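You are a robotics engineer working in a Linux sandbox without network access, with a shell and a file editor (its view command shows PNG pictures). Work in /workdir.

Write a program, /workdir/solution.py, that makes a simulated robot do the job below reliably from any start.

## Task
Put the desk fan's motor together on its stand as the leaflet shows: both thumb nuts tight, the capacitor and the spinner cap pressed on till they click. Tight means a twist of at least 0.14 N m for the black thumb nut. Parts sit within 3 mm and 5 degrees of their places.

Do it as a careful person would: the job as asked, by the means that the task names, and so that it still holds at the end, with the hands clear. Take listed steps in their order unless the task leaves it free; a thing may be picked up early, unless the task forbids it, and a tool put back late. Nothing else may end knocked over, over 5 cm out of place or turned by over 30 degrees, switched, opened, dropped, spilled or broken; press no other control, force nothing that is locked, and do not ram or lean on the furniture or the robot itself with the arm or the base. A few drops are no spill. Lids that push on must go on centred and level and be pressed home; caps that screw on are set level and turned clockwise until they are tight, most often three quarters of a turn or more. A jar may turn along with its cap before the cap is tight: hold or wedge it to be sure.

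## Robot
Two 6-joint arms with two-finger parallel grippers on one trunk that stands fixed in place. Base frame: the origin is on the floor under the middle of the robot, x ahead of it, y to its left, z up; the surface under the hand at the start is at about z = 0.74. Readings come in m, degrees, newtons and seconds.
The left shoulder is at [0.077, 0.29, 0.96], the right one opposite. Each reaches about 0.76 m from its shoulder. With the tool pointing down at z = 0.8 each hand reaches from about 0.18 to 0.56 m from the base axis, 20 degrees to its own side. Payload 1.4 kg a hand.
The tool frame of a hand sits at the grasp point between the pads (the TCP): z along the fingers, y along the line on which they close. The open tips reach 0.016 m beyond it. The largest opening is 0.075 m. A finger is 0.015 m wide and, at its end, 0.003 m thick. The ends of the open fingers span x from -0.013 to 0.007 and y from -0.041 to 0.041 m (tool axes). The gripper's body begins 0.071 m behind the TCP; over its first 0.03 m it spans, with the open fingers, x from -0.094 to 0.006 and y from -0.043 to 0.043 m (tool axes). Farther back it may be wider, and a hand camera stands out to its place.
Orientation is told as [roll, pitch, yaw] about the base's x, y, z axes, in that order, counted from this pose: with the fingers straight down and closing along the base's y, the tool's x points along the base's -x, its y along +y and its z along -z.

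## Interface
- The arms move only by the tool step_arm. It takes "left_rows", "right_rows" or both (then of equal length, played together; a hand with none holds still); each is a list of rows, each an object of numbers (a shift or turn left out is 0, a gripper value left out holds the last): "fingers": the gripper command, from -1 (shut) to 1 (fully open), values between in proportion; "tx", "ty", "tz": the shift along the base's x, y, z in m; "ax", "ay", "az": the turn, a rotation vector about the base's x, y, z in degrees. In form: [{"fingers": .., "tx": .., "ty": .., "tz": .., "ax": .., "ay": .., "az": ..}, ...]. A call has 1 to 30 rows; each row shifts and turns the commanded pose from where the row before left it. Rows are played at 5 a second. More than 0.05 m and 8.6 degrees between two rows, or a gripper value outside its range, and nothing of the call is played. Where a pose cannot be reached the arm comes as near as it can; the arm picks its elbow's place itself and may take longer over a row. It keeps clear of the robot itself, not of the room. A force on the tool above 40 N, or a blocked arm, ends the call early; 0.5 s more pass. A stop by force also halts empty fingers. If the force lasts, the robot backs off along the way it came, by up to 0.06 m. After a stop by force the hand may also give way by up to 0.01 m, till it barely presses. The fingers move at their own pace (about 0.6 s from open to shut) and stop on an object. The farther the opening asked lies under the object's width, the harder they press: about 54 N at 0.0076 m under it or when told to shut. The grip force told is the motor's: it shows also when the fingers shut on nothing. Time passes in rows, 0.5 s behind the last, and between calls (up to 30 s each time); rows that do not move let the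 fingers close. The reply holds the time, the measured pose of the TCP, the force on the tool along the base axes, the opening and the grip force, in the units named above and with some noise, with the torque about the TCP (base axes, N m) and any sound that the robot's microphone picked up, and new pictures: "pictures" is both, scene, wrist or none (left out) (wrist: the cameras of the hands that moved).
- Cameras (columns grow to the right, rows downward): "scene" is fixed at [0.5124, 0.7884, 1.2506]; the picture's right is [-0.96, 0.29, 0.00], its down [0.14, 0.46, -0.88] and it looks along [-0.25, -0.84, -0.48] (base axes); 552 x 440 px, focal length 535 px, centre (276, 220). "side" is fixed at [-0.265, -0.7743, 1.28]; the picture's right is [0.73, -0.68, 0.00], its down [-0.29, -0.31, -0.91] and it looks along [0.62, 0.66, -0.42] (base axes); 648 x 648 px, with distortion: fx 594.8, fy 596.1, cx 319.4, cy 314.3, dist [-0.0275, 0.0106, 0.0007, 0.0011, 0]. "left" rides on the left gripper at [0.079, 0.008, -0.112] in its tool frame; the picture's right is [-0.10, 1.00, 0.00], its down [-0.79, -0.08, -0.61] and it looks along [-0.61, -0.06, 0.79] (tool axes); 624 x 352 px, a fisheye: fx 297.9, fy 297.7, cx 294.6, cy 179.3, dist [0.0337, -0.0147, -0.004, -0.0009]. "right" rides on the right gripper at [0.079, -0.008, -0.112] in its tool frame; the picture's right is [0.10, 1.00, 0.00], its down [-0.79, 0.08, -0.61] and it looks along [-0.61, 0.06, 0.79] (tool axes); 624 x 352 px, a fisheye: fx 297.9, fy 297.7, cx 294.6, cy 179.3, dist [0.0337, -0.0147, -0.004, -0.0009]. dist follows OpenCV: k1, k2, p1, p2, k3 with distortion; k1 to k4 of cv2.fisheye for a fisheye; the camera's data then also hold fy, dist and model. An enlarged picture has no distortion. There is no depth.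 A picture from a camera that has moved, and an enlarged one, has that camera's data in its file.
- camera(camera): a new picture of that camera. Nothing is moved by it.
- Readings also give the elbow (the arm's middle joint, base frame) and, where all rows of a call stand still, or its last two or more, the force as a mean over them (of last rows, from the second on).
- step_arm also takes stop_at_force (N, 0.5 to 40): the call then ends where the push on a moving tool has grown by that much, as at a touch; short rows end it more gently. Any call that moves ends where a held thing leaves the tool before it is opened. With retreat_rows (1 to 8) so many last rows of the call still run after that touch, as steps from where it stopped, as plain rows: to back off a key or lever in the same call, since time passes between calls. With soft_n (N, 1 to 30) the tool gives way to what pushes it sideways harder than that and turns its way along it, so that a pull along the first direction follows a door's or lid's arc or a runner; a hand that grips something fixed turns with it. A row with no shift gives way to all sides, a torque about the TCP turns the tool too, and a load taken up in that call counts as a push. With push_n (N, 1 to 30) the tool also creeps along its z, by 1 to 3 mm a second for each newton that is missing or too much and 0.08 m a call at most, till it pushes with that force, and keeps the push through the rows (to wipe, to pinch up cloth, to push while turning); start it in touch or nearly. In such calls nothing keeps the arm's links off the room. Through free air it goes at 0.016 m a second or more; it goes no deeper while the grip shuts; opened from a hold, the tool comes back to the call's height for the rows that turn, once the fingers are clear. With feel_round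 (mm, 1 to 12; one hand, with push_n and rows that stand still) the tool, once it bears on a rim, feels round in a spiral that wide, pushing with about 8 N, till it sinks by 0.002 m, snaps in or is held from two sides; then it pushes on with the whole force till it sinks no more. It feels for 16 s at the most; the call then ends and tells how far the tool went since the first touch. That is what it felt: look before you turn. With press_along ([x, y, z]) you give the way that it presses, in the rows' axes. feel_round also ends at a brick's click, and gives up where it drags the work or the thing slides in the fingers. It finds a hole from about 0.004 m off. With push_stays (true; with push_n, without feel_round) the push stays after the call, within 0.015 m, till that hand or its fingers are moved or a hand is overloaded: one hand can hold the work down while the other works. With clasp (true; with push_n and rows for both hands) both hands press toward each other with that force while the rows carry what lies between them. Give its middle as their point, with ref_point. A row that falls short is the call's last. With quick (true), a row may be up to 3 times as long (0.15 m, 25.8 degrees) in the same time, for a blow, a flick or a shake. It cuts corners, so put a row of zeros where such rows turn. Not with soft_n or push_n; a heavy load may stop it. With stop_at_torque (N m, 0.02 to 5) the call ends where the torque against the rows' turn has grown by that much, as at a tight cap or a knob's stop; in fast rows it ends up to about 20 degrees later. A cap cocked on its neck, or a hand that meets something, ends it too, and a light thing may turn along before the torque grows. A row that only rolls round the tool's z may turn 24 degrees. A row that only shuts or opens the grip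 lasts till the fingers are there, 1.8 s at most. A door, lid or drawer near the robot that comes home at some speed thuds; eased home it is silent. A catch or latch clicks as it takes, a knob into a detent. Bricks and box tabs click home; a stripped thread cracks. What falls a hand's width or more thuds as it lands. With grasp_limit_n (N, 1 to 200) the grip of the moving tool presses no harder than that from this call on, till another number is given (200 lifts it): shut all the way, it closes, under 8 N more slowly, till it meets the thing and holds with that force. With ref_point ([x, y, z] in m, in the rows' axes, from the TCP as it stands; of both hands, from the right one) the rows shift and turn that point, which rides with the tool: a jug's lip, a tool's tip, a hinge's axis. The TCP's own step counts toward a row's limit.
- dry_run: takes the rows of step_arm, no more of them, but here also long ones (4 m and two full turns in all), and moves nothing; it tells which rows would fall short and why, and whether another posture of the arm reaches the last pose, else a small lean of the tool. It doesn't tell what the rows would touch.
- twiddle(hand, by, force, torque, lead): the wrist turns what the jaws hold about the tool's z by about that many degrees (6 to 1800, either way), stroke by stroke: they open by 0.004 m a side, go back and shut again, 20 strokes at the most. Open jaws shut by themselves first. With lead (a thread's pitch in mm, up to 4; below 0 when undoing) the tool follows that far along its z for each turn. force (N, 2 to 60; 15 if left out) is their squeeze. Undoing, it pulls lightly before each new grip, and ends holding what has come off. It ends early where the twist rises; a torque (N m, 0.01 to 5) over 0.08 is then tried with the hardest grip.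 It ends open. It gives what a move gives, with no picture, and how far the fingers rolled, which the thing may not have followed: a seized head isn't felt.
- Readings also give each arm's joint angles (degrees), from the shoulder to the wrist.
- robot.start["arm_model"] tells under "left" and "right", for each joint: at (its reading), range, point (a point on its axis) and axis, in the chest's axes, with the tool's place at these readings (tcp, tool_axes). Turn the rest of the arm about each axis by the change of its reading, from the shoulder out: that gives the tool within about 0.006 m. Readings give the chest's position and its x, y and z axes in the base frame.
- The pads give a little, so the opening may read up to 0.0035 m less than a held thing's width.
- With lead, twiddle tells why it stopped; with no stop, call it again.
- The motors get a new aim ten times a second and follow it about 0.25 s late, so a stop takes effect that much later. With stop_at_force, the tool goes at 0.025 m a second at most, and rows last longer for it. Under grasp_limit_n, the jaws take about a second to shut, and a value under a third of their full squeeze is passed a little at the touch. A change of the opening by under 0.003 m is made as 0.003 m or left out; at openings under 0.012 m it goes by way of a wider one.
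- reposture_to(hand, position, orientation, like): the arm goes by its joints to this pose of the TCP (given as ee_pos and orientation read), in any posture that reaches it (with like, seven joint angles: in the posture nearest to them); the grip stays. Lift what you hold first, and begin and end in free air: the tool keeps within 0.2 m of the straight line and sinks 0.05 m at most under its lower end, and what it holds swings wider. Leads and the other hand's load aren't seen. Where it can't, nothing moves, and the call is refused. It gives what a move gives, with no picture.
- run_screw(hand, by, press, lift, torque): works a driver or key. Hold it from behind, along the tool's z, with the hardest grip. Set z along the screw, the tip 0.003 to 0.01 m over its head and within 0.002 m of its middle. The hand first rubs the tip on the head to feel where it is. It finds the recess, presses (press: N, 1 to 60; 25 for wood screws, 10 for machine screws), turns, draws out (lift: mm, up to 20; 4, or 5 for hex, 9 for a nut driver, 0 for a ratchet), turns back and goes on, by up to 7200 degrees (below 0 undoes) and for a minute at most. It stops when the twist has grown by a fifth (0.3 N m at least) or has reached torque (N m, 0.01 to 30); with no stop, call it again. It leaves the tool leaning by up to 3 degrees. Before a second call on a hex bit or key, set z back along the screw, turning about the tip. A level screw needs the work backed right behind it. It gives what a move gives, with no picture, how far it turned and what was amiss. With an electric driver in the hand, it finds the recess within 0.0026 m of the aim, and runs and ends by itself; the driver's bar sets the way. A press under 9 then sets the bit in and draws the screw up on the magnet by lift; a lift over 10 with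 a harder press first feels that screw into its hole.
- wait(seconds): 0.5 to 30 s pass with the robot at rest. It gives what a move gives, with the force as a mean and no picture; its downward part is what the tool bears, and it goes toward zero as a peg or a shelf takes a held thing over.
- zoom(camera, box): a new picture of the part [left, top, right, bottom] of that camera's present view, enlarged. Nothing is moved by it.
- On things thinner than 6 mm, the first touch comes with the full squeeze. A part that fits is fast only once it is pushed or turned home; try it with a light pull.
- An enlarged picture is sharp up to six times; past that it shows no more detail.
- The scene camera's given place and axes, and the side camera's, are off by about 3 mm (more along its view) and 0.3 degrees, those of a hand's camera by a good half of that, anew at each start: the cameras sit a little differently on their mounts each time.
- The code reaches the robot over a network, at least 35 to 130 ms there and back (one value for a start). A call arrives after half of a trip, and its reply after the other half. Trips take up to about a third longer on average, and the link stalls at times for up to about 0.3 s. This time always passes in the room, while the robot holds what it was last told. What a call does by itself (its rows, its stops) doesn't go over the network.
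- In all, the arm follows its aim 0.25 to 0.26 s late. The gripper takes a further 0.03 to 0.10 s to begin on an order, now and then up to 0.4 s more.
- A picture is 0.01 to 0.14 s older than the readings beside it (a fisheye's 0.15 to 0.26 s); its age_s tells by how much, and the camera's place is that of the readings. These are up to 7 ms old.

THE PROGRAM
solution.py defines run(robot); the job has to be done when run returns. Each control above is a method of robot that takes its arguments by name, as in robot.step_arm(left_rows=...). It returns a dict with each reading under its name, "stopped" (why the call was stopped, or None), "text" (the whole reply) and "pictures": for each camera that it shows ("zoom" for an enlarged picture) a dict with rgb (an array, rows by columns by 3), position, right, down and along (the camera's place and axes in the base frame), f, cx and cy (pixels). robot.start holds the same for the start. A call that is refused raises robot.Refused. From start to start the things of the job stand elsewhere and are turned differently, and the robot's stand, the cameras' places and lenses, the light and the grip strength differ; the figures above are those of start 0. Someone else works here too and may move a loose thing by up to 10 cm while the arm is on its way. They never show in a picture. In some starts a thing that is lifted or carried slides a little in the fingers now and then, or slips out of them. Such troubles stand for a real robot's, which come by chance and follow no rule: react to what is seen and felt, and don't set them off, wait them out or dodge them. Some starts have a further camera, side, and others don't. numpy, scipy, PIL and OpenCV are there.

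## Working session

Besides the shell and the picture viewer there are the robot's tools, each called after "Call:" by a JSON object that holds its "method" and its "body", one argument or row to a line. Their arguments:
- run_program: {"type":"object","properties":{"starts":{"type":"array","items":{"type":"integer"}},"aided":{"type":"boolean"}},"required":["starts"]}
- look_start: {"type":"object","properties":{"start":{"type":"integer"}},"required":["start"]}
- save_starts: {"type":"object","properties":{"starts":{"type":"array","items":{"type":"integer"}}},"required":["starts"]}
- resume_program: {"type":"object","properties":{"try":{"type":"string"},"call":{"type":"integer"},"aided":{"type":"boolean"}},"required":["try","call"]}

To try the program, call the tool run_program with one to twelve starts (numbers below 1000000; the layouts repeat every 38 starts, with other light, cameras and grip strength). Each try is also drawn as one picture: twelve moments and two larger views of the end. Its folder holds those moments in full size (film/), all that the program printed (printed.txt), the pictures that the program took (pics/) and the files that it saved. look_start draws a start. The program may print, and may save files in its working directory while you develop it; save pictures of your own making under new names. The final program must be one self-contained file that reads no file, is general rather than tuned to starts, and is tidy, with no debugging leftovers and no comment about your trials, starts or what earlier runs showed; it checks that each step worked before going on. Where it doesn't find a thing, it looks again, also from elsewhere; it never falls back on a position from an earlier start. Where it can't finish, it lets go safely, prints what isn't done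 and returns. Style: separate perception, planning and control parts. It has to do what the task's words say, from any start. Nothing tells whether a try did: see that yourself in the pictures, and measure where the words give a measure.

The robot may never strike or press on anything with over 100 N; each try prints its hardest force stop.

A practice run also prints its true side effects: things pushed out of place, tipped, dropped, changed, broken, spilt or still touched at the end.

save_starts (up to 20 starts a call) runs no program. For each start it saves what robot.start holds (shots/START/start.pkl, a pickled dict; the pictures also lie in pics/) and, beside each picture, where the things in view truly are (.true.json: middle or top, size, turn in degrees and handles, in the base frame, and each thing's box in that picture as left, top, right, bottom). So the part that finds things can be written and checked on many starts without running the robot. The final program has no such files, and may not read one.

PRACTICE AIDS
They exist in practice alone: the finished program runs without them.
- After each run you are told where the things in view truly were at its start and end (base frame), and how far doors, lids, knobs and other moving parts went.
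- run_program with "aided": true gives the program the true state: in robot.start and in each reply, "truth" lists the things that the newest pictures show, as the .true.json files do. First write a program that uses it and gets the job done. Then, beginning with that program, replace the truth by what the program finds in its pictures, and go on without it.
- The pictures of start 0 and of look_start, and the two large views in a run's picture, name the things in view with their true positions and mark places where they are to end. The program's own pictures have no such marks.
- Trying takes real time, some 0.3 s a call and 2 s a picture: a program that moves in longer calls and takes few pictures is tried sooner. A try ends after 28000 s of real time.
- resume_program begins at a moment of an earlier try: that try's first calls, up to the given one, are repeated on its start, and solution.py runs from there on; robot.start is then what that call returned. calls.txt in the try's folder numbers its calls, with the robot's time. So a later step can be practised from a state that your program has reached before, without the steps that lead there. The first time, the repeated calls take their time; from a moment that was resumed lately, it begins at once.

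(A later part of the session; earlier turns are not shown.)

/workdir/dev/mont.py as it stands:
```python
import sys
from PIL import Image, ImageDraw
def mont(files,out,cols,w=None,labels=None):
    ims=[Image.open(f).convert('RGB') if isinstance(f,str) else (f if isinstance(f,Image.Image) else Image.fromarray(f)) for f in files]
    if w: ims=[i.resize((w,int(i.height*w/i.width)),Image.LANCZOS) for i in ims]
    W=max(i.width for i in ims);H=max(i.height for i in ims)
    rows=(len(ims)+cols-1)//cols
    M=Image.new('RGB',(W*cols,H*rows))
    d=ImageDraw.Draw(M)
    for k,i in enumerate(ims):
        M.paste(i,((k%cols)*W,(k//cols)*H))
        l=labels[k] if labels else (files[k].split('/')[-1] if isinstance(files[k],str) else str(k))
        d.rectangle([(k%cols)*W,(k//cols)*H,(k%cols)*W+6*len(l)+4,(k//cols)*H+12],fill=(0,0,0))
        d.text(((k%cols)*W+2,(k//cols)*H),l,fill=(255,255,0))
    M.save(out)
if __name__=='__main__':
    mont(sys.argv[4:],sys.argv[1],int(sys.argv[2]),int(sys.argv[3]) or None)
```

```bash
cd /workdir && cat dev/harness.py dev/faults.py dev/full.py dev/lib.py dev/ck.py; ls dev; ls runs/041_start431 runs/041_start431/cases | head -80
```

```text
# ---------------- development harness ----------------
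import os, pickle, time, traceback, sys
np.set_printoptions(precision=2, suppress=True, linewidth=220)
SC = np.r_[[1000] * 3, [57.3] * 3]
NAMES = {STAND: 'blue motor stand', SMALL_BOARD: 'small fan parts board', LARGE_BOARD: 'large fan parts board', BUSH: 'bronze bush', STATOR: 'wound stator', ROTOR: 'rotor with its shaft', COLLAR: 'red fibre collar', SHELL: 'front motor shell', NUT: 'black thumb nut', CAPACITOR: 'yellow run capacitor', BLADE: 'teal fan blade', CAP: 'white spinner cap'}
class Dev:
    n = 0; pics = 0; log = None; t0 = time.time(); truth = []; sim = 0; depth = 0; job = None; known = {}
def say(*a):
    if Dev.log is None: Dev.log = open('dev.txt', 'w')
    print('[%d %.0f]' % (Dev.n, Dev.sim), *a, file=Dev.log, flush=True)
class Logged:
    def __init__(s, robot): s._r = robot; s.start = robot.start; s.Refused = robot.Refused; Dev.truth = robot.start.get('truth', [])
    def __getattr__(s, name):
        def call(**kw):
            Dev.n += 1
            rep = getattr(s._r, name)(**kw)
            if rep.get('truth'):
                Dev.truth = rep['truth']
                for nm in {t['name'] for t in Dev.truth}: Dev.known[nm] = [t for t in Dev.truth if t['name'] == nm]
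            if 'time_s' in rep:
                Dev.sim = rep['time_s']
                h = 'left' if 'left_rows' in kw or kw.get('hand') == 'left' else 'right'
                std = ('time_s', 'left_', 'right_', 'chest', 'left joints', 'right joints', 'truth')
                ex = [l[:260] for l in rep['text'].split('\n') if l and not l.startswith(std)]
                rows = kw.get(h + '_rows', [])
                say('  ', name[:4], h[0], len(rows), {k: v for k, v in kw.items() if 'rows' not in k} or '', np.round(np.array(rep[h + '_ee_pos']) * 1000, 1), 'F', rep[h + '_force'], 'M', rep[h + '_moment'], 'g %.1f' % (rep[h + '_finger_gap'] * 1000), rep['stopped'] or '', ex or '')
            return rep
        return call
def overlay(pic, shape, T, others, name):
    im = pic.rgb.copy(); o = Outline(pic, shape, T, others, most=1500)
    if len(o.index):
        for u, q in zip(o.pixels, o.support()):
            cv2.circle(im, tuple(int(x) for x in u * 16), 9, (0, 255, 0) if q > 0.4 else (255, 0, 255), -1, cv2.LINE_AA, 4)
    Dev.pics += 1; os.makedirs('ov', exist_ok=True)
    cv2.putText(im, '%d %s' % (Dev.n, name), (4, 18), 0, 0.6, (255, 255, 0), 2)
    cv2.imwrite('ov/%04d_%04d.jpg' % (Dev.n, Dev.pics), im[..., ::-1], [cv2.IMWRITE_JPEG_QUALITY, 80])
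def hook(cls, name):
    def deco(g):
        f = getattr(cls, name); setattr(cls, name, lambda self, *a, **k: g(f, self, *a, **k))
    return deco
def short(x):
    if isinstance(x, Thing): return x.kind.name
    if isinstance(x, Hand): return x.side
    if isinstance(x, Arm): return x.hand.side
    if isinstance(x, Reach): return 'Reach(steep %.0f w %.0f open %.0f at %s)' % (steepness(x.pose), x.width * 1000, x.opening * 1000, x.pose[:3, 3] * 1000)
    if isinstance(x, (list, tuple)): return '(' + ' '.join(map(short, x[:6])) + ')'
    if isinstance(x, np.ndarray): return str(x * 1000) if x.ndim == 1 else 'T%s' % (x[..., :3, 3].reshape(-1)[:3] * 1000)
    if isinstance(x, (float, np.floating)): return '%.3g' % x
    return str(x) if isinstance(x, (int, str, bool, np.bool_, type(None))) else type(x).__name__
def trace(cls, *names):
    for name in names:
        @hook(cls, name)
        def _(f, self, *a, name=name, **k):
            t = time.process_time(); say('>' + name, *map(short, a)); r = f(self, *a, **k); say('<' + name, short(r), 'cpu %.1f' % (time.process_time() - t)); return r
def keep_case(eyes, picture, thing, fit):
    os.makedirs('cases', exist_ok=True); kinds = [k.shape for k in KINDS]
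    d = dict(jpg=cv2.imencode('.png', picture.rgb)[1], pose=picture.pose, focal=picture.focal, centre=picture.centre, fisheye=picture.fisheye, dist=picture.dist, kind=KINDS.index(thing.kind), T=thing.pose, fit=fit.pose, score=fit.score,
             doubt=eyes.world.doubt(thing, picture.hand), others=[(kinds.index(s), T) for s, T in eyes.world.around(thing, thing.pose)], hands=[(h.gap, h.pose, h is picture.hand) for h in eyes.world.hands], held=thing.parent is picture.hand)
    pickle.dump(d, open('cases/%04d_%04d.pkl' % (Dev.n, Dev.pics), 'wb'))
@hook(Eyes, 'match')
def _(f, self, picture, thing):
    t = time.process_time(); fit = f(self, picture, thing)
    if fit.score < 0.75 and thing.kind.seats or fit.score < 0.5: keep_case(self, picture, thing, fit)
    D = self.world.doubt(thing, picture.hand); W = sober(fit, thing, picture.eye); y = twist_between(thing.pose, fit.pose); chi = y @ np.linalg.solve(W @ D + np.eye(6), W @ y)
    say('match', thing.kind.name, 'score %.2f share %.2f' % (fit.score, fit.share), 'inn', twist_between(thing.pose, fit.pose) * SC, 'sd', np.sqrt(np.diag(self.world.doubt(thing, picture.hand))) * SC, 'chi %.0f t %.1f' % (chi, time.process_time() - t))
    if fit.score < 0.62 or thing.kind.seats: overlay(picture, thing.shape, fit.pose, self.world.around(thing, thing.pose), '%s %.2f' % (thing.kind.name, fit.score))
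    return fit
@hook(Eyes, 'identify')
def _(f, self, picture, thing, *a):
    t = time.process_time(); fit = f(self, picture, thing, *a)
    say('identify', thing.kind.name, 'score %.2f share %.2f tilt %.0f' % (fit.score, fit.share, tilt_of(fit.pose)), carry(fit.pose, thing.kind.middle) * 1000, 't %.1f' % (time.process_time() - t))
    overlay(picture, thing.shape, fit.pose, self.world.around(thing, fit.pose), 'id %s %.2f' % (thing.kind.name, fit.score))
    return fit
@hook(Eyes, 'take_up')
def _(f, self, picture, thing, fit):
    f(self, picture, thing, fit); say('FOUND', thing.kind.name, carry(thing.pose, thing.shape.centre) * 1000, 'tilt %.0f' % tilt_of(thing.pose), truth_of(thing.kind))
@hook(Colours, 'sightings')
def _(f, self, evidence, kind, *a):
    r = f(self, evidence, kind, *a); say('sightings', kind.name, [('%.2f' % s, (T[:2, 3] * 1000).round().tolist()) for s, T in r if s > 0.2]); return r
@hook(Arm, 'glide')
def _(f, self, T, *a, **k):
    e0 = twist_between(self.hand.pose, T); f(self, T, *a, **k)
    say('     glide', e0[:3] * 1000, '->', twist_between(T, self.hand.pose) * SC, 'lag', np.degrees(self.aim - self.hand.q), k.get('push', ''))
def tell(s, tag):
    T = inverse(s.stand.pose @ s.placed) @ s.thing.pose
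    say('OFFSET', s.thing.kind.name, tag, (inverse(s.stand.pose) @ s.thing.pose - s.placed)[:3, 3] * 1000, 'mouth %.0f tilt %.2f spin %.2f' % (s.mouth * 1000, tilt_of(T), heading(T[:3, 0])), 'goal', (s.goal(s.height()) - s.hand.pose)[:2, 3] * 1000)
for c_, n_ in ((Seating, 'look'), (Seating, 'stir'), (Seating, 'sink'), (Snapping, 'press'), (Clipping, 'enter')):
    @hook(c_, n_)
    def _(f, self, *a, name=n_):
        if name != 'look': tell(self, 'before ' + name)
        r = f(self, *a); tell(self, 'after %s %s %s' % (name, r, a if name == 'stir' else '')); return r
@hook(Screwing, 'look')
def _(f, self):
    r = f(self); say('NUT height %.2f' % (self.height() * 1000), r, truth_of(NUT)); return r
@hook(World, 'sits')
def _(f, self, thing, seat):
    r = f(self, thing, seat); say('SITS', thing.kind.name, r, (carry(inverse(self.stand.pose), thing.centre) - carry(seat, thing.kind.middle)) * 1000, 'tilt %.1f' % tilt_of(thing.pose), truth_of(thing.kind)); return r
def truth_of(kind): return ['TRUE %s yaw %s tilt %s z %s' % (t['centre'], t.get('yaw'), t.get('tilt'), t.get('foot_top_z')) for t in Dev.known.get(NAMES[kind], [])]
trace(Search, 'survey', 'find', 'inspect', 'confirm'); trace(Crew, 'gaze'); trace(Planner, 'next_move', 'part_in_the_way', 'release', 'sites', 'stroke'); trace(Screwing, 'tighten', 'run')
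trace(Job, 'take', 'put_down', 'insert', 'slide_stand', 'withdraw'); trace(Eyes, 'read_label'); trace(Arm, 'rise', 'haul')
@hook(Job, 'recover')
def _(f, self):
    say('RECOVER', repr(self.trouble), ' < '.join(x.name for x in traceback.extract_tb(self.trouble.__traceback__)[::-1] if x.name not in ('_', '<lambda>'))); return f(self)
@hook(Job, 'mount')
def _(f, self, thing, step):
    k = self.world.parts.index(thing)
    if not os.path.exists('ck_%d.pkl' % k): snapshot(self, k)
    say('MOUNT', k, thing.kind.name); f(self, thing, step); say('DONE', k, thing.kind.name)
FIX = [ROBOT_SHELF, LEAFLET, CLOTH, SOCKET]
def snapshot(job, name):
    w = job.world; items = [ROOM] + w.hands + w.things
    d = dict(n=Dev.n, P=w.covariance, parked=[a in job.crew.parked for a in job.crew.arms], fixtures=[(FIX.index(s), T) for s, T in w.fixtures], workplace=w.workplace,
             start={k: v for k, v in Dev.start.items()},
             hands=[dict(errors=h.model.errors, trail=h.model.trail, mount=h.mount, q=h.q, gap=h.gap, qs=h.q_when_seen, load=h.load and items.index(h.load), width=h.width, arm={k: v for k, v in vars(a).items() if k not in ('robot', 'hand', 'planner')}) for h, a in zip(w.hands, job.crew.arms)],
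             things=[(items.index(t.parent), t.local, t.missing, t.fitted) for t in w.things])
    pickle.dump(d, open('ck_%s.pkl' % name, 'wb')); say('CHECKPOINT', name, 'call', Dev.n)
def begin(robot, ck=None):
    robot = Logged(robot)
    if ck is None:
        Dev.start = robot.start; return Job(robot)
    d = pickle.load(open(ck, 'rb')); Dev.start = robot.start = d['start']; Dev.n = d['n']; job = Job(robot); w = job.world; items = [ROOM] + w.hands + w.things
    w.covariance = d['P']; job.crew.parked = {a for a, p in zip(job.crew.arms, d['parked']) if p}; w.workplace = d['workplace']; w.keep_out = []
    w.fixtures = [(FIX[k], T) for k, T in d['fixtures']]
    for h, a, x in zip(w.hands, job.crew.arms, d['hands']):
        h.model.errors, h.model.trail, h.mount, h.q, h.gap, h.q_when_seen, h.width = x['errors'], x['trail'], x['mount'], x['q'], x['gap'], x['qs'], x['width']
        vars(a).update(x['arm']); h.load = x['load'] and items[x['load']]
    for t, (p, local, missing, fitted) in zip(w.things, d['things']): t.parent, t.local, t.missing, t.fitted = items[p], local, missing, fitted
    return job
def go_on(job, last=9):
    for thing, step in list(zip(job.world.parts, STEPS))[:last + 1]:
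        if not thing.fitted and not job.persist(10, job.mount, thing, step): break
    job.persist(3, job.withdraw); print('left', [p.kind.name for p in job.world.parts if not p.fitted])
def guarded(body):
    def run(robot):
        try: body(robot)
        except Exception: say(traceback.format_exc()); print(traceback.format_exc()[-900:])
        print('calls', Dev.n, 'sim', Dev.sim, 'real %.0f cpu %.0f' % (time.time() - Dev.t0, time.process_time()))
    return run
@guarded
def run(robot):
    job = begin(robot); w = job.world
    rng = np.random.default_rng(int(abs(robot.start['left_ee_pos'][1]) * 1e4 + abs(robot.start['right_ee_pos'][0]) * 1e7))
    drops = {w.parts[k] for k in rng.choice(10, 3, replace=False)}; moved = {w.parts[rng.integers(0, 10)]}
    print('FAULTS drop', [t.kind.name for t in drops], 'stand at', [t.kind.name for t in moved])
    @hook(Arm, 'rise')
    def _(f, self, *a):
        f(self, *a); load = self.hand.load
        if load in drops:
            drops.discard(load); say('FAULT drop', load.kind.name)
            self.step([{'fingers': 2 * min(self.hand.gap + 0.012, WIDEST) / WIDEST - 1}]); self.step([{}] * 3); self.step([{'fingers': -1.0}])
            self.lose_aim(); raise Blocked('FAULT: dropped the ' + load.kind.name)
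    @hook(Job, 'insert')
    def _(f, self, arm, step):
        if arm.hand.load in moved:
            moved.clear(); a = rng.uniform(0, 7); d = rng.uniform(0.02, 0.07) * np.array([np.cos(a), np.sin(a), 0]); say('FAULT stand', d * 1000)
            w.stand.local = nudged(w.stand.local, np.r_[d, 0, 0, rng.uniform(-0.3, 0.3)]); self.site = self.site + d
        return f(self, arm, step)
    job.run()
@guarded
def run(robot):
    begin(robot).run()
import glob,json,os,sys,pickle
import numpy as np, cv2
from PIL import Image
np.set_printoptions(precision=4,suppress=True,linewidth=200)
for f in sorted(glob.glob('/workdir/src/*.py')): exec(compile(open(f).read(),f,'exec'),globals())
sys.path.insert(0,'/workdir/dev')
from mont import mont
def loadpic(f):
    f=f.replace('.png','')
    d=json.load(open(f+'.json')); d['rgb']=np.array(Image.open(f+'.png').convert('RGB')); p=Picture(d); p.name=f; return p
def draw(pic,items,k=1,crop=None):
    im=cv2.resize(pic.rgb,None,fx=k,fy=k,interpolation=cv2.INTER_CUBIC); allp=[]
    for shape,T,*oth in items:
        o=Outline(pic,shape,T,oth[0] if oth else (),most=5000)
        if len(o.index)==0: continue
        s=o.support(); allp.append(o.pixels)
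        for u,q in zip(o.pixels,s):
            cv2.circle(im,tuple(int(x) for x in ((u+0.5)*k-0.5)*16),10,(0,255,0) if q>0.4 else (255,0,255),-1,cv2.LINE_AA,4)
    if crop and allp:
        a=np.vstack(allp)*k; c=(a.min(0)+a.max(0))/2; w=int((a.max(0)-a.min(0)).max()/2+crop)
        im=cv2.getRectSubPix(im,(2*w,2*w),tuple(float(x) for x in c.round()+0.5))
    return im
from lib import *
exec(open('/workdir/dev/harness.py').read().split("class Logged")[0]); SC = np.r_[[1000] * 3, [57.3] * 3]
def world_of(ck):
    d = pickle.load(open(ck, 'rb')); w = World(d['start']); items = [ROOM] + w.hands + w.things; FIX = [ROBOT_SHELF, LEAFLET, CLOTH, SOCKET]
    w.covariance = d['P']; w.workplace = d['workplace']; w.keep_out = []; w.fixtures = [(FIX[k], T) for k, T in d['fixtures']]
    for h, x in zip(w.hands, d['hands']):
        h.model.errors, h.model.trail, h.mount, h.q, h.gap, h.q_when_seen, h.width = x['errors'], x['trail'], x['mount'], x['q'], x['gap'], x['qs'], x['width']; h.load = x['load'] and items[x['load']]
    for t, (p, local, missing, fitted) in zip(w.things, d['things']): t.parent, t.local, t.missing, t.fitted = items[p], local, missing, fitted
    return w
attempts.py
ba.py
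base.py
blade.pkl
bush.pkl
c1.py
c10.py
c2.py
c3.py
c4.py
c5.py
c6.py
c7.py
c8.py
c9.py
cal1.py
cal2.py
cal3.py
cal4.py
cal_0.pkl
cal_12.pkl
cal_17.pkl
cal_2.pkl
cal_34.pkl
cal_6.pkl
capac.pkl
ck.py
col.pkl
collar.pkl
e1.py
e2.py
e3.py
e4.py
err0.py
faults.py
finger.pkl
finger2.pkl
finger3.pkl
fits.pkl
fric2.py
full.py
harness.py
hub.pkl
ins.py
kin0.py
lib.py
m2.py
m3.py
m4.py
m_blade.py
m_cap.py
m_finger.py
m_finger0.py
m_finger2.py
m_parts.py
m_stand.py
m_stand2.py
mix.txt
mont.py
nut.pkl
ov.py
p1.py
rec.py
rotor.pkl
seg.sh
shell.pkl
showlog.py
stand.pkl
stand2.pkl
stator.pkl
sub.py
summ.py
summ.txt
summ2.py
surv.py
t11.py
t21.py
t_cal.py
t_cap.py
t_cap2.py
t_case.py
t_ekf.py
t_hid.py
t_kin.py
t_kp.py
t_map.py
t_mix.py
t_odd.py
t_plan.py
t_plan2.py
t_reach.py
t_room.py
t_same.py
t_scale.py
t_self.py
t_show.py
t_show2.py
t_site.py
t_tab.py
tri.py
unused.py
x1.py
x2.py
x3.py
x4.py
x5.py
x6.py
x7.py
runs/041_start431:
calls.txt
cases
ck_0.pkl
ck_1.pkl
ck_2.pkl
dev.txt
film
film.png
ov
pics
printed.txt
solution.py

runs/041_start431/cases:
0003_0003.pkl
0178_0045.pkl
0205_0051.pkl
0208_0052.pkl
0242_0061.pkl
0341_0115.pkl
0378_0134.pkl
0387_0139.pkl
0391_0141.pkl
0404_0149.pkl
0438_0164.pkl
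0462_0176.pkl
0462_0177.pkl
0497_0194.pkl
0508_0200.pkl
0561_0228.pkl
0566_0232.pkl
0581_0240.pkl
0591_0248.pkl
0622_0265.pkl
0652_0277.pkl
0662_0284.pkl
0676_0293.pkl
0696_0305.pkl
0742_0326.pkl
0767_0340.pkl
0815_0363.pkl
0840_0377.pkl
```

```bash
cd /workdir && grep -n "FAULT" runs/041_start431/dev.txt; awk -F'[][ ]' '$2>=212 && $2<=262' runs/041_start431/dev.txt | cut -c1-230 | grep -v "glide\|step " | head -120
```

```text
558:[217 495] FAULT drop rotor
562:[220 498] RECOVER Blocked('FAULT: dropped the rotor') lift < fetch < mount < persist
[216 494] <take left cpu 4.6
[216 494] >rise
[217 495] <rise None cpu 0.1
[217 495] FAULT drop rotor
[220 498] RECOVER Blocked('FAULT: dropped the rotor') lift < fetch < mount < persist
[222 500] >rise 0.015
[223 501] <rise None cpu 0.1
[223 501] MOUNT 2 rotor
[223 501] >inspect rotor
[223 501] >find rotor
[223 501] >gaze [599.21 284.93 740.  ] 0.28 ()
[224 503] <gaze left cpu 0.2
[225 503] match stand score 0.68 share 0.19 inn [ 0.59 -0.24  0.05  0.03 -0.08  0.09] sd [1.16 0.91 0.67 0.13 0.14 0.2 ] chi 0 t 0.2
[225 503] match small board score 0.92 share 0.52 inn [ 0.35  0.73  0.49 -0.07 -0.21  0.14] sd [0.64 0.47 0.45 0.09 0.1  0.13] chi 4 t 0.1
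[225 503] match large board score 0.84 share 0.18 inn [-0.64 -0.14  0.53  0.09 -0.13 -0.13] sd [0.91 0.4  0.69 0.08 0.08 0.13] chi 1 t 0.1
[225 503] sightings rotor [('0.53', [566.0, 288.0]), ('0.47', [678.0, -186.0]), ('0.40', [671.0, 177.0])]
[226 503] identify rotor score 0.00 share 0.00 tilt 0 [565.57 288.05 800.5 ] t 5.8
[227 503] identify rotor score 0.34 share 0.92 tilt 29 [671.5  185.75 789.26] t 5.5
[227 503] >gaze [599.21 284.93 740.  ] 0.28 ([ 515.05  -28.51 -856.68])
[228 520] <gaze left cpu 0.2
[229 520] match small board score 0.85 share 0.74 inn [ 0.65 -1.07 -0.42 -0.07  0.13  0.11] sd [1.01 1.   0.6  0.18 0.19 0.15] chi 2 t 0.2
[229 520] sightings rotor [('0.53', [567.0, 288.0]), ('0.33', [317.0, 245.0]), ('0.22', [680.0, -51.0])]
[230 520] identify rotor score 0.00 share 0.00 tilt 0 [567.07 288.05 800.5 ] t 5.0
[231 520] identify rotor score 0.00 share 0.00 tilt 0 [316.57 244.55 800.5 ] t 5.1
[231 520] >gaze [615.57 328.89 740.  ] 0.28 ([ -37.48   -0.64 -999.3 ])
[232 536] <gaze left cpu 0.2
[233 536] match stand score 0.66 share 0.46 inn [ 0.95  0.33 -0.07 -0.29 -0.14 -0.03] sd [1.17 0.96 0.9  0.15 0.17 0.2 ] chi 1 t 0.2
[233 536] match small board score 0.89 share 0.59 inn [ 0.3   0.19  0.77 -0.19 -0.05  0.14] sd [0.63 0.53 0.44 0.1  0.13 0.12] chi 5 t 0.1
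[233 536] match large board score 0.80 share 0.66 inn [-0.72 -0.15  1.02  0.42 -0.07 -0.04] sd [0.88 0.44 0.69 0.09 0.09 0.13] chi 7 t 0.1
[233 536] sightings rotor [('0.49', [570.0, 288.0]), ('0.37', [672.0, -156.0]), ('0.36', [666.0, 153.0])]
[234 536] identify rotor score 0.00 share 0.00 tilt 0 [570.07 288.05 800.5 ] t 4.2
[235 536] identify rotor score 0.00 share 0.00 tilt 0 [666.07 153.05 800.5 ] t 4.4
[235 536] >gaze [565.57 288.05 800.5 ] 0.21 ([ 553.09 -353.46 -754.42])
[236 550] <gaze left cpu 0.1
[237 550] match small board score 0.85 share 0.80 inn [ 0.74 -0.39 -0.57  0.    0.07  0.07] sd [0.91 0.89 0.56 0.17 0.18 0.14] chi 1 t 0.2
[237 550] sightings rotor [('0.54', [567.0, 288.0]), ('0.35', [314.0, 216.0]), ('0.22', [314.0, 273.0])]
[238 550] identify rotor score 0.00 share 0.00 tilt 0 [567.07 288.05 800.5 ] t 5.1
[239 550] identify rotor score 0.00 share 0.00 tilt 0 [313.57 216.05 800.5 ] t 4.9
[239 550] >gaze [ 678.07 -185.95  800.5 ] 0.21 ([ -39.56   -7.61 -999.19])
[241 569] <gaze right cpu 0.3
[242 569] match stand score 0.14 share 0.16 inn [-1.52 -0.22  0.12 -0.02  0.15 -0.18] sd [1.43 1.19 1.05 0.16 0.21 0.19] chi 1 t 0.2
[242 569] match small board score 0.74 share 0.50 inn [-0.93  0.07 -0.29 -0.03  0.21  0.06] sd [1.82 1.18 1.57 0.16 0.21 0.17] chi 0 t 0.5
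[242 569] match large board score 0.94 share 0.13 inn [-0.22  0.17 -0.1  -0.01  0.06  0.04] sd [1.06 0.69 0.73 0.1  0.16 0.14] chi 0 t 0.1
[242 569] sightings rotor [('0.45', [672.0, -63.0]), ('0.44', [677.0, -202.0]), ('0.40', [675.0, -228.0])]
[243 569] identify rotor score 0.00 share 0.00 tilt 0 [672.07 -62.95 800.5 ] t 4.4
[244 569] identify rotor score 0.00 share 0.00 tilt 0 [ 676.57 -202.45  800.5 ] t 5.0
[245 569] identify rotor score 0.35 share 1.00 tilt 50 [ 663.63 -217.75  822.78] t 4.6
[245 569] >gaze [670.57 177.05 800.5 ] 0.21 ([ 736.96  237.76 -632.74])
[247 591] <gaze left cpu 0.3
[248 591] match stand score 0.64 share 0.19 inn [-1.62  0.13  0.11  0.1   0.22 -0.12] sd [1.13 0.96 0.71 0.14 0.17 0.19] chi 2 t 0.2
[248 591] match large board score 0.83 share 0.57 inn [-0.19 -0.05 -0.35  0.14 -0.1  -0.02] sd [0.93 0.65 0.75 0.1  0.11 0.16] chi 0 t 0.1
[248 591] sightings rotor [('0.43', [680.0, -174.0]), ('0.38', [674.0, -46.0]), ('0.38', [672.0, 177.0])]
[249 591] identify rotor score 0.00 share 0.00 tilt 0 [673.57 -46.45 800.5 ] t 4.9
[250 591] identify rotor score 0.00 share 0.00 tilt 0 [672.07 177.05 800.5 ] t 4.6
[250 591] >gaze [615.57 135.18 740.  ] 0.28 ([ 655.13 -416.85 -630.11])
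[251 604] <gaze left cpu 0.2
[252 604] match small board score 0.87 share 0.56 inn [-0.46  0.9   0.25  0.25  0.12  0.16] sd [0.97 0.9  0.59 0.14 0.16 0.14] chi 1 t 0.2
[252 604] match large board score 0.78 share 0.08 inn [-0.28  0.02 -0.18 -0.02  0.06 -0.01] sd [1.15 0.45 0.92 0.09 0.09 0.14] chi 0 t 0.1
[252 604] sightings rotor [('0.55', [572.0, 290.0]), ('0.47', [660.0, 140.0]), ('0.40', [453.0, 369.0])]
[253 604] identify rotor score 0.00 share 0.00 tilt 0 [571.57 289.55 800.5 ] t 5.8
[254 604] identify rotor score 0.39 share 0.89 tilt 40 [671.42 128.12 798.75] t 5.7
[255 604] identify rotor score 0.41 share 0.66 tilt 91 [447.19 346.31 793.45] t 5.5
[255 604] >gaze [380.57 328.89 740.  ] 0.28 ([ 640.09  141.71 -755.12])
[256 626] <gaze left cpu 0.2
[257 626] match small board score 0.93 share 0.81 inn [-0.94  0.64  0.08  0.18 -0.21  0.18] sd [1.04 0.99 0.74 0.17 0.17 0.14] chi 4 t 0.2
[257 626] sightings rotor [('0.53', [570.0, 290.0]), ('0.49', [663.0, 83.0]), ('0.39', [663.0, 180.0])]
[258 626] identify rotor score 0.00 share 0.00 tilt 0 [570.07 289.55 800.5 ] t 5.5
[259 626] identify rotor score 0.36 share 0.92 tilt 40 [668.42 186.68 780.36] t 5.4
[259 626] >gaze [380.57 135.18 740.  ] 0.28 ([  35.84    5.14 -999.34])
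[260 642] <gaze left cpu 0.2
[261 642] match stand score 0.56 share 0.55 inn [ 0.72 -0.58 -0.02  0.15  0.07  0.09] sd [1.05 0.98 0.85 0.15 0.16 0.19] chi 1 t 0.3
[261 642] match small board score 0.80 share 0.92 inn [ 0.77  0.68  0.9   0.06 -0.14 -0.09] sd [0.59 0.45 0.54 0.1  0.1  0.12] chi 5 t 0.1
[261 642] match large board score 0.79 share 0.81 inn [ 0.22 -0.09 -0.92  0.39  0.2  -0.23] sd [0.75 0.37 0.62 0.08 0.08 0.12] chi 4 t 0.1
[261 642] sightings rotor [('0.48', [576.0, 288.0]), ('0.37', [627.0, 39.0]), ('0.35', [624.0, 71.0])]
[262 642] identify rotor score 0.42 share 1.00 tilt 82 [582.74 284.98 774.29] t 5.1
[262 642] >gaze [615.57 -58.53 740.  ] 0.28 ([ 622.28 -198.53 -757.2 ])
```

```bash
cd /workdir && cat src/50_plan.py
```

```text
# ======================================================================================
# Planning
# ======================================================================================

PAD_SPOTS = ((1, 10, 0.0), (1, 7, 0.1), (1, 12.5, 0.4), (3.7, 13, 1.2), (-2.5, 13, 1.2))
WIDEST = 0.075
HIGHEST = 0.985  # of the tool: higher up, the wrist may meet a shelf over the bench
APPROACH = 30 * MM
TRAVEL_MARGIN = 20 * MM
LEANS = {"seat": 33, "seat at a slant": 47}
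WAYS_DOWN = ("on its foot", "on its side", "as it is")


def gaps(poses, bodies, obstacles, most, floor=TABLE):
    """For each tool pose: how far, up to most, the bodies on the tool are from the floor and the obstacles."""
    least = np.full(len(poses), most)
    for shape, local in bodies:
        T = poses @ local
        corners = carry(T, shape.hull)
        low, high = corners.min(1), corners.max(1)
        least = np.minimum(least, low[:, 2] - floor)
        for other, U, other_low, other_high in obstacles:
            near = np.flatnonzero(np.all((low < other_high + most) & (high > other_low - most), axis=1))
            relative = inverse(U) @ T[near]
            for solid, probes, X in ((other, shape.probes, relative), (shape, other.probes, inverse(relative))):
                if len(near):
                    distances = solid.distance(carry(X, probes).reshape(-1, 3), most)
                    least[near] = np.minimum(least[near], distances.reshape(len(near), -1).min(1))
    return least


def boxed(bodies):
    """Obstacles, each with the box around it."""
    return [(shape, T, carry(T, shape.hull).min(0), carry(T, shape.hull).max(0)) for shape, T in bodies]


def bare_hand(gap):
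    return [(hand_shape(gap), np.eye(4)), (CAMERA_BODY, np.eye(4))]


def loaded_hand(hand, gap):
    return bare_hand(gap) + ([(hand.load.shape, hand.load.local)] if hand.load else [])


def covers(body, point):
    """Whether the point lies within the box round a body, or just over it."""
    corners = carry(body[1], body[0].hull)
    return np.all(np.abs(point - np.clip(point, corners.min(0), corners.max(0))) < 3 * MM)


def drawn_out(T, distance):
    """The tool raised in such a way that the open fingers slide off what is between them."""
    across = T[:3, 1]
    return shifted(T, np.multiply.outer(distance, unit(UP - across * across[2])))


def steepness(T):
    """Degrees between the fingers and straight down."""
    return np.degrees(np.arccos(np.clip(-T[..., 2, 2], -1, 1)))


def footprint(kind):
    """The radius that a thing takes up on the table."""
    return np.linalg.norm((kind.shape.hull - kind.middle)[:, :3 if kind.sides else 2], axis=1).max()


class Holds:
    """Ways to grip a thing: the tool's poses in its frame, by direction (rows) and by the place of the pads."""

    def __init__(self, poses, widths, costs):
        self.poses, self.widths, self.costs = np.array(poses), np.array(widths), np.array(costs)

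    @staticmethod
    @functools.lru_cache(maxsize=None)
    def of(kind):
        """All holds on a kind, but for those that its symmetry gives."""
        leans = np.arange(-180, 180, 5)
        yaws = np.arange(0, 360 // kind.fold, 15 if kind.fold == 3 else 90) if kind.fold else [0]
        ways = [(way, kind.widths[int(yaw % 180 == 0)], kind.holds, 0.0)
                for yaw in yaws for way in tool_rotation(yaw, leans)]
        if kind.tumbles:
            ways += [(about((1, 0, 0), side) @ way, kind.widths[2], np.full_like(kind.holds, kind.middle[2]), 2.0)
                     for side in (90, -90) for way in tool_rotation(0, leans if kind.fold else [0])]
        spots = list(itertools.product(range(len(kind.holds)), PAD_SPOTS))
        return Holds([[pose(heights[rank] * UP - way @ (x, 0, z) * MM, way) for rank, (x, z, _) in spots]
                      for way, _, heights, _ in ways], [width for _, width, _, _ in ways],
                     [[way[3] + 0.3 * rank + spot[2] for rank, spot in spots] for way in ways])


class Options:
    """The costs of the tool's poses for each hold (rows) at each place of a thing (columns).

    The room round a pose is slow to work out, so only the poses that promise most are probed.
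    """

    def __init__(self, planner, hand, thing, holds, goal, rows=True, least=1.3 * MM):
        """least is the room that the hand has to keep from other things."""
        self.planner, self.holds, self.goal, self.least = planner, holds, goal, least
        poses = goal.places[None] @ holds.poses[:, :1]
        steep, askew = steepness(poses), np.abs(poses[..., 2, 1])
        usable = (steep < goal.steepest) & (askew < 0.45) & np.reshape(rows, (-1, 1))
        costs = np.full(usable.shape, np.inf)
        costs[usable] = (steep[usable] / 25) ** 2 + (askew[usable] / 0.2) ** 2 + np.maximum(
            planner.strain(hand, poses[usable]), 0.7 * planner.strain(hand, raised(poses[usable], goal.rise)))
        for T in thing.tried if goal.taking else []:
            costs += 6 * np.exp(-np.sum((poses - T)[..., :3, :3] ** 2, (-1, -2)) / 0.2)
        way, place = np.nonzero(np.isfinite(costs + goal.costs))
        ends = np.array([(5.5, 0, 16), (-3.3, 0, 16), (-97, 0, -51), (88, 0, -105)]) * MM
        heights = np.einsum("nj,nvkj->nvk", goal.places[place, 2, :3], carry(holds.poses, ends)[way]).min(2)
        heights += goal.drop + (goal.places[:, 2, 3] - lowest(thing.shape, goal.places))[place, None]
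        heights -= (askew[way, place] * (holds.widths[way] / 2 + 6 * MM))[:, None]
        low = np.where(heights > max(least, 0), 2 * np.maximum(1 - heights / (3.5 * MM), 0) ** 2, np.inf)
        self.costs = np.full((*holds.costs.shape, len(goal.places)), np.inf, np.float32)
        self.costs[way, :, place] = (costs + goal.costs)[way, place][:, None] + low
        self.costs = self.costs.reshape(-1, len(goal.places))
        self.openings = np.zeros(self.costs.shape, np.float32)
        self.boards = boxed([(board.shape, board.pose) for board in planner.world.boards])
        self.obstacles = planner.obstacles(*planner.world.boards, *([] if goal.taking else [thing]))

    def hoped(self):
        return self.costs.min(1)

    def known(self):
        return np.where(self.openings > 0, self.costs, np.inf)

    def probe(self, other_costs, scatter):
        """Works out the room at the poses that are cheapest together with the other costs of their holds."""
        totals = np.where(self.openings > 0, np.inf, self.costs + other_costs[:, None]).ravel()
        chosen = np.flatnonzero(np.isfinite(totals))
        chosen = chosen[np.argsort(totals[chosen] + scatter * self.planner.random.normal(size=len(chosen)))[:60]]
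        rows, columns = np.unravel_index(chosen, self.costs.shape)
        widths, over_boards = self.holds.widths[rows // self.holds.costs.shape[1]], np.clip(self.least, 0, MM)
        for width in np.unique(widths):
            at = rows[widths == width], columns[widths == width]
            poses = self.goal.places[at[1]] @ self.holds.poses.reshape(-1, 4, 4)[at[0]]
            clear = gaps(poses, bare_hand(width)[:1], self.boards, 2 * MM) > over_boards
            best = np.full(len(poses), np.inf)
            self.openings[at] = width
            for extra in (12 * MM, 7 * MM) if self.goal.taking else (6 * MM,):
                opening, open_to = min(width + extra, WIDEST), np.flatnonzero(clear & (best > 1))
                room = gaps(poses[open_to], bare_hand(opening), self.obstacles, 6 * MM, 0.0)
                room[gaps(poses[open_to], bare_hand(opening)[:1], self.boards, 2 * MM) < over_boards] = -np.inf
                cost = 4 * (1 - room / (6 * MM)) ** 2 + 3 * np.maximum(1 - room / MM, 0) + (extra == 7 * MM) / 2
                cost[room < self.least] = np.inf
                better = open_to[cost < best[open_to]]
                self.openings[at[0][better], at[1][better]] = opening
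                best[open_to] = np.minimum(best[open_to], cost)
            self.costs[at] += best

    def best(self, row):
        column = self.known()[row].argmin()
        return Reach(self.goal.places[column], self.holds.poses.reshape(-1, 4, 4)[row],
                     self.holds.widths[row // self.holds.costs.shape[1]], float(self.openings[row, column]))


class Goal:
    """Places for a thing, each with a cost. The tool comes down on them from rise above, no steeper than steepest.

    Let go there, the thing will sink by drop."""

    def __init__(self, places, costs=0.0, steepest=56, rise=APPROACH, taking=False, drop=0.0):
        self.places, self.costs = np.array(places).reshape(-1, 4, 4), costs
        self.steepest, self.rise, self.taking, self.drop = steepest, rise, taking, drop


class Reach:
    """A thing's place, the tool's pose in its frame, the width there and the opening of the fingers round it."""

    def __init__(self, place, hold, width, opening):
        self.place, self.hold, self.width, self.opening = place, hold, width, opening
        self.pose = place @ hold


class Planner:
    def __init__(self, world):
        self.world = world
        self.random = np.random.default_rng(0)

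    def obstacles(self, *left_out):
        held = [hand.load for hand in self.world.hands]
        return boxed(self.world.bodies(*left_out, *held) + self.world.fixtures + self.world.keep_out)

    def hands_for(self, point):
        """The hands: empty ones first, and of those the nearer."""
        return sorted(self.world.hands, key=lambda hand: (hand.load is not None, np.linalg.norm(hand.base - point)))

    def strain(self, hand, poses, least=2.5):
        """The cost of tool poses for the arm: infinite where its slack is under the least."""
        q = hand.model.solve(poses)
        slack = hand.chain.slack(q)
        with np.errstate(invalid="ignore"):
            cost = (np.maximum(12 - slack, 0) / 5) ** 2 + (q[..., 5] / 2.5) ** 2
        return np.where(slack > least, cost, np.inf)

    # ---- paths

    def _lifted(self, hand, q, height):
        """A posture with the tool turned as at q but at this height, as little nearer to the base as need be."""
        T = hand.model.forward(q)
        inward = np.outer(np.arange(0, 0.2, 0.01), unit((hand.base - T[:3, 3]) * (1, 1, 0)))
        options = hand.model.solve(shifted(T, max(height - T[2, 3], 0) * UP + inward))
        options = options[hand.chain.slack(options) > 3]
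        return options[0] if len(options) else q

    def _detours(self, hand, start, goal):
        yield []
        for height in (0.83, 0.87, 0.91, 0.95):
            first, last = self._lifted(hand, start, height), self._lifted(hand, goal, height)
            yield [first, last]
            yield [first, np.r_[last[:5], first[5]], last]
            yield [first, np.r_[first[:5], last[5]], last]
        for _ in range(40):
            height = self.random.uniform(0.85, 0.97)
            first, last = self._lifted(hand, start, height), self._lifted(hand, goal, height)
            between = (first + last) / 2 + self.random.normal(size=6) * np.radians([10, 15, 15, 20, 10, 40])
            if hand.chain.slack(between) > 3:
                yield [first, between, last]

    def route(self, hand, goal, gap):
        """Postures that lead clear of everything to the goal, and the room at each; None if there are none."""
        bodies = loaded_hand(hand, gap)
        obstacles = self.obstacles() + boxed(self.world.other_hand(hand).bodies())
        best, best_spare = None, -0.4 * TRAVEL_MARGIN
        for vias in self._detours(hand, hand.q, goal):
            stops = [hand.q] + vias + [goal]
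            legs = [np.linspace(a, b, 2 + int(np.abs(b - a).max() / np.radians(2.5)))[1:]
                    for a, b in zip(stops, stops[1:])]
            path = np.vstack([hand.q] + legs)
            slack = hand.chain.slack(path)
            if slack.min() < min(slack[0], slack[-1], 2) - 0.5:
                continue
            poses = hand.model.forward(path)
            if poses[:, 2, 3].max() > max(HIGHEST, poses[0, 2, 3]) + 0.02:
                continue
            room = gaps(poses, bodies, obstacles, 1.5 * TRAVEL_MARGIN)
            tips = carry(poses, [(0, 0, 0), (0.05, 0, 0)])
            way = np.r_[0, np.cumsum(np.linalg.norm(np.diff(tips, axis=0), axis=2).max(1))]
            ends = np.minimum(room[[0, -1]], 0.6 * room[[0, -1]])
            needed = np.minimum(np.minimum(ends[0] + 0.15 * way, ends[1] + 0.15 * (way[-1] - way)), TRAVEL_MARGIN)
            spare = (room - needed).min()
            if spare >= -1e-6:
                return path, room
            if spare > best_spare and np.all(room > 0.5 * needed):
                best, best_spare = (path, room), spare
        return best

    def above(self, hand, least):
        """The lowest clear pose of the tool at least so far over the present one; else the highest in reach."""
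        distances = np.arange(0, 0.14, 5 * MM)
        poses = (raised if hand.load else drawn_out)(hand.pose, distances)
        within = np.logical_and.accumulate((hand.chain.slack(hand.model.solve(poses)) > 1) & (poses[:, 2, 3] < HIGHEST))
        clear = gaps(poses, loaded_hand(hand, hand.gap), self.obstacles(), 8 * MM) > 7 * MM
        good = np.flatnonzero(within & clear & (distances >= least))
        return poses[good[0] if len(good) else max(within.sum() - 1, 0)]

    # ---- views

    def view(self, hand, point, distance, shunned=(), facing=None):
        """A pose of the tool whose camera sees the point past the fingers, from about this distance, not along
        the shunned directions and, if facing is given, from that side or its opposite. None if there is none."""
        ranges = distance * np.array([0.85, 1, 1.2, 1.45, 1.75])
        grid = np.meshgrid(np.arange(0, 360, 15), np.arange(-20, 41, 10), ranges)
        yaws, leans, distances = (values.ravel() for values in grid)
        rotations = tool_rotation(yaws, leans)
        sights = rotations @ hand.mount[:3, :3] @ unit((0, -0.3, 1))
        eyes = point - sights * distances[:, None]
        poses = pose(eyes - rotations @ hand.mount[:3, 3], rotations)
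        costs = self.strain(hand, poses) + 6 * (1 + sights[:, 2]) + (4 * np.log(distances / distance)) ** 2
        costs += np.nan_to_num(np.abs(hand.model.solve(poses) - hand.q).max(1)) / 3
        costs += 0.1 * self.random.normal(size=len(costs))
        for sight in shunned:
            costs += 8 * np.exp((sights @ sight - 1) / 0.06)
        if facing is not None:
            costs += 25 * np.maximum(0.55 - np.abs(sights @ facing), 0)
        costs[poses[:, 2, 3] > HIGHEST] = np.inf
        obstacles = self.obstacles()
        others = [(shape, inverse(T)) for shape, T in self.world.bodies() if not covers((shape, T), point)]
        for some in np.array_split(np.argsort(costs)[:np.isfinite(costs).sum()], 16):
            for k in some[gaps(poses[some], loaded_hand(hand, hand.gap), obstacles, 0.02) > 0.015]:
                if not any(shape.blocks(carry(back, [point]), carry(back, eyes[k]))[0] for shape, back in others):
                    return poses[k]
        return None

    # ---- grasps

    def _cheapest(self, holds, tables):
        """The hold that is cheapest over all these options, as its cost and a reach for each; None if none is clear."""
        own = holds.costs.ravel()
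        for trial in range(40):
            for k, table in enumerate(tables):
                costs = [other.known().min(1) for other in tables[:k]] + [other.hoped() for other in tables[k + 1:]]
                table.probe(own + sum(costs), 0.2 + 0.12 * trial)
            totals = own + sum(table.known().min(1) for table in tables)
            if totals.min() <= (own + sum(table.hoped() for table in tables)).min() + 0.3 + 0.25 * trial:
                break
        row = totals.argmin()
        return (totals[row], *[table.best(row) for table in tables]) if np.isfinite(totals[row]) else None

    def transfer(self, hand, thing, goal, skews=(0,)):
        """The cost of the best way for a hand to take a thing to the goal, the grasp and the release; or None.

        The fingers may be turned from where they would lie flat on it by one of the skews (degrees)."""
        holds, alike = Holds.of(thing.kind), thing.kind.alike
        places = [turned_about(thing.pose, thing.centre, yawed(skew)) @ alike for skew in skews]
        take = Options(self, hand, thing, holds, Goal(places, np.repeat(np.abs(skews) / 10, len(alike)), taking=True))
        rows = np.isfinite(take.hoped()).reshape(holds.costs.shape).any(1)
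        return self._cheapest(holds, [take, Options(self, hand, thing, holds, goal, rows)]) if rows.any() else None

    def release(self, hand, width, goal):
        """The best way to bring what the hand holds to the goal, or None."""
        holds = Holds([[inverse(hand.load.local)]], [width], [[0.0]])
        found = self._cheapest(holds, [Options(self, hand, hand.load, holds, goal, least=-MM)])
        return found and found[1]

    def next_move(self, thing, purposes, step=None):
        """The hand and the grasp with which a part gets on, and the first of the purposes that can be served."""
        for purpose, hand in itertools.product(purposes, self.hands_for(thing.centre)):
            goal = self.seat(step, LEANS[purpose]) if purpose in LEANS else self.set_down(hand, thing, purpose)
            found = goal and self.transfer(hand, thing, goal, (0, 12, -12, 24, -24) if purpose == "as it is" else (0,))
            if found:
                return hand, found[1], purpose
        return None

    def part_in_the_way(self, thing):
        """The neighbour without which a part could be taken, or None."""
        for other in sorted(self.world.loose_parts(thing), key=lambda p: np.linalg.norm(p.centre - thing.centre))[:3]:
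            local, other.local = other.local, None
            move = self.next_move(thing, WAYS_DOWN)
            other.local = local
            if move:
                return other
        return None

    # ---- goals

    def seat(self, step, steepest):
        """The part of a step on its seat, or short of it, any way round that will do."""
        kind, short = step.kind, step.short
        ways = pose(rotation=turns(UP, np.radians(np.arange(0, 360, 10)))) if kind is BLADE else kind.alike
        places = raised(self.world.stand.pose @ step.seat @ ways, short)
        return Goal(places, 0.0, steepest, kind.mouth + 14 * MM - short)

    def spots(self, hand, thing, count=4):
        """Free points on the boards or between them at a good distance from the hand's base, with their costs."""
        world, radius = self.world, footprint(thing.kind)
        small, large = (board.centre for board in world.boards)
        points = np.array([(x, y, TABLE) for x in small[0] + np.arange(-0.13, 0.11, 0.012)
                           for y in np.arange(large[1] - 0.07, small[1] + 0.045, 0.012)])
        costs = ((np.linalg.norm((points - hand.base)[:, :2], axis=1) - 0.36) / 0.04) ** 2
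        for board in world.boards:
            outside = (np.abs(carry(inverse(board.pose), points)) - board.shape.hull.max(0))[:, :2].max(1)
            costs[np.abs(outside) < min(radius, 0.03) + 10 * MM] = np.inf
            points[outside < 0, 2] = BOARD_TOP
        for other in [world.stand] + world.loose_parts(thing):
            room = np.linalg.norm((points - other.centre)[:, :2], axis=1) - radius - footprint(other.kind)
            weight = 8 if other.kind.mouth < 20 * MM else 12
            costs += np.where(room > 15 * MM, weight * np.maximum(1 - room / 0.07, 0) ** 2, np.inf)
        found = []
        while len(found) < count and np.isfinite(costs.min()):
            found.append((points[costs.argmin()], costs.min()))
            costs[np.linalg.norm(points - found[-1][0], axis=1) < 0.05] = np.inf
        return found

    def set_down(self, hand, thing, how, drop=0.0):
        """A part on a free spot: on its foot, or so near to it that it drops on it; on its side; or as it is."""
        kind = thing.kind
        if how == "as it is":
            ways = [(thing.pose[:3, :3], 0.0)]
        elif how == "on its side":
            leans = ((90, 0), (103, 3), (-90, 0), (-103, 3)) if kind.sides else ()
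            ways = [(about((0, 1, 0), lean), cost) for lean, cost in leans]
        elif kind.tumbles:
            ways = [(about(axis, lean), (lean / 9) ** 2) for axis in kind.tipping_axes for lean in (0, 8, -8, 16, -16)]
        else:
            ways = [(np.eye(3), 0.0)] * (kind is not ROTOR)
        spots, places, costs = self.spots(hand, thing), [], []
        for (point, spot_cost), (way, way_cost), yaw in itertools.product(spots, ways, range(0, 360, 20)):
            T = pose(point - yawed(yaw) @ way @ kind.middle, yawed(yaw) @ way)
            places.append(raised(T, point[2] + drop - lowest(kind.shape, T)))
            away = T[:3, 2] @ unit((point - hand.base) * (1, 1, 0))
            costs.append(spot_cost + way_cost + (3 * abs(away) + 5 * max(away, 0)) * (how == "on its side"))
        return Goal(places, np.array(costs), drop=drop) if places else None

    def site_cost(self, T):
        """How awkward it is to work on the stand at these poses."""
        left, right = self.world.hands

        def beyond(hand, seat):
            span = np.linalg.norm((carry(T, seat[:3, 3]) - hand.base)[..., :2], axis=-1)
            return (np.maximum(span - 0.42, 0) / 0.035) ** 2 + (np.maximum(0.28 - span, 0) / 0.03) ** 2

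        def at_clip(yaw):
            hold = pose(CAPACITOR.holds[0] * UP, tool_rotation([yaw - 12, yaw + 12])) @ pose(-PAD)
            return self.strain(left, (T @ CAPACITOR.seats[0])[..., None, :, :] @ hold).max(-1)

        costs = 1.5 * beyond(left, CAP.seats[0]) + beyond(right, SHELL.seats[0])
        costs += np.minimum(at_clip(0), at_clip(-90)).clip(0, 12)
        for seat in NUT.seats:
            costs += 0.2 * beyond(left, seat) + 0.5 * np.minimum(beyond(left, seat), beyond(right, seat))
        for part in self.world.loose_parts():
            room = np.linalg.norm((carry(T, STAND.middle) - part.centre)[..., :2], axis=-1) - footprint(part.kind)
            costs += 4 * np.maximum(1 - (room - 0.07) / 0.06, 0) ** 2
        return costs

    def sites(self):
        """The stand at the better places to which it can be slid; None if it stands well enough."""
        world, here = self.world, self.world.stand.pose
        yaw, near = heading(here[:3, 0]), world.workplace[0, 0] + 0.035
        places = np.array([pose((x, y, TABLE), yawed(yaw + by)) for x in near + np.arange(0.055, 0.24, 0.015)
                           for y in np.arange(-0.09, 0.1, 0.015) for by in range(-75, 76, 15)])
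        places = places[carry(places, STAND.shape.hull)[..., 0].min(1) > near]
        twists = np.array([twist_between(here, T) for T in places])
        costs = self.site_cost(places) + 1.0 + np.linalg.norm(twists[:, :3], axis=1) / 0.15 + (twists[:, 5] / 1.0) ** 2
        mounted = [part for part in world.parts if part.parent is world.stand]
        obstacles, plate, found = self.obstacles(world.stand, *mounted), [(STAND.shape, np.eye(4))], []
        needed = np.minimum(gaps(here[None], plate, obstacles, 0.02, 0.0) + np.linspace(-MM, 0.02, 7), 15 * MM)
        for k in np.argsort(costs)[:min(np.sum(costs < self.site_cost(here)), 200)]:
            way = np.array([nudged(here, share * twists[k]) for share in np.linspace(0, 1, 7)])
            if len(found) < 25 and np.all(gaps(way, plate, obstacles, 0.02, 0.0) >= needed):
                found.append(k)
        return Goal(places[found], 3 * costs[found], 40) if found else None

    def stroke(self, hand, nut, seat, opening):
        """The best clockwise turn round a nut, long, clear and in easy reach: its cost, the tool's pose on the
        stand at its beginning, and its degrees."""
        stand, arcs = self.world.stand.pose, [(np.inf, None, 0)]
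        obstacles = self.obstacles(nut, *self.world.of_kind(SHELL))
        for lean in (0, 12, 24):
            rotations = tool_rotation(np.arange(360, -360, -7.5), lean)
            poses = pose(carry(stand @ seat, 8.5 * MM * UP) - rotations @ PAD, rotations)
            room = np.tile(gaps(poses[:48], bare_hand(opening), obstacles, 6 * MM), 2)
            strain = np.maximum(self.strain(hand, poses), self.strain(hand, raised(poses, APPROACH + 5 * MM)))
            costs = np.where(room > 2.5 * MM, strain + 3 * (1 - room / (6 * MM)) ** 2 + (lean / 15) ** 2, np.inf)
            with np.errstate(invalid="ignore"):
                smooth = np.abs(np.diff(hand.model.solve(poses), axis=0)).max(1) < 0.4
            arcs += [(costs[k:k + count].max() + 100 / count, inverse(stand) @ poses[k], 7.5 * (count - 1))
                     for k in range(48) for count in range(5, 21) if smooth[k:k + count - 1].all()]
        return min(arcs, key=lambda arc: arc[0])
```

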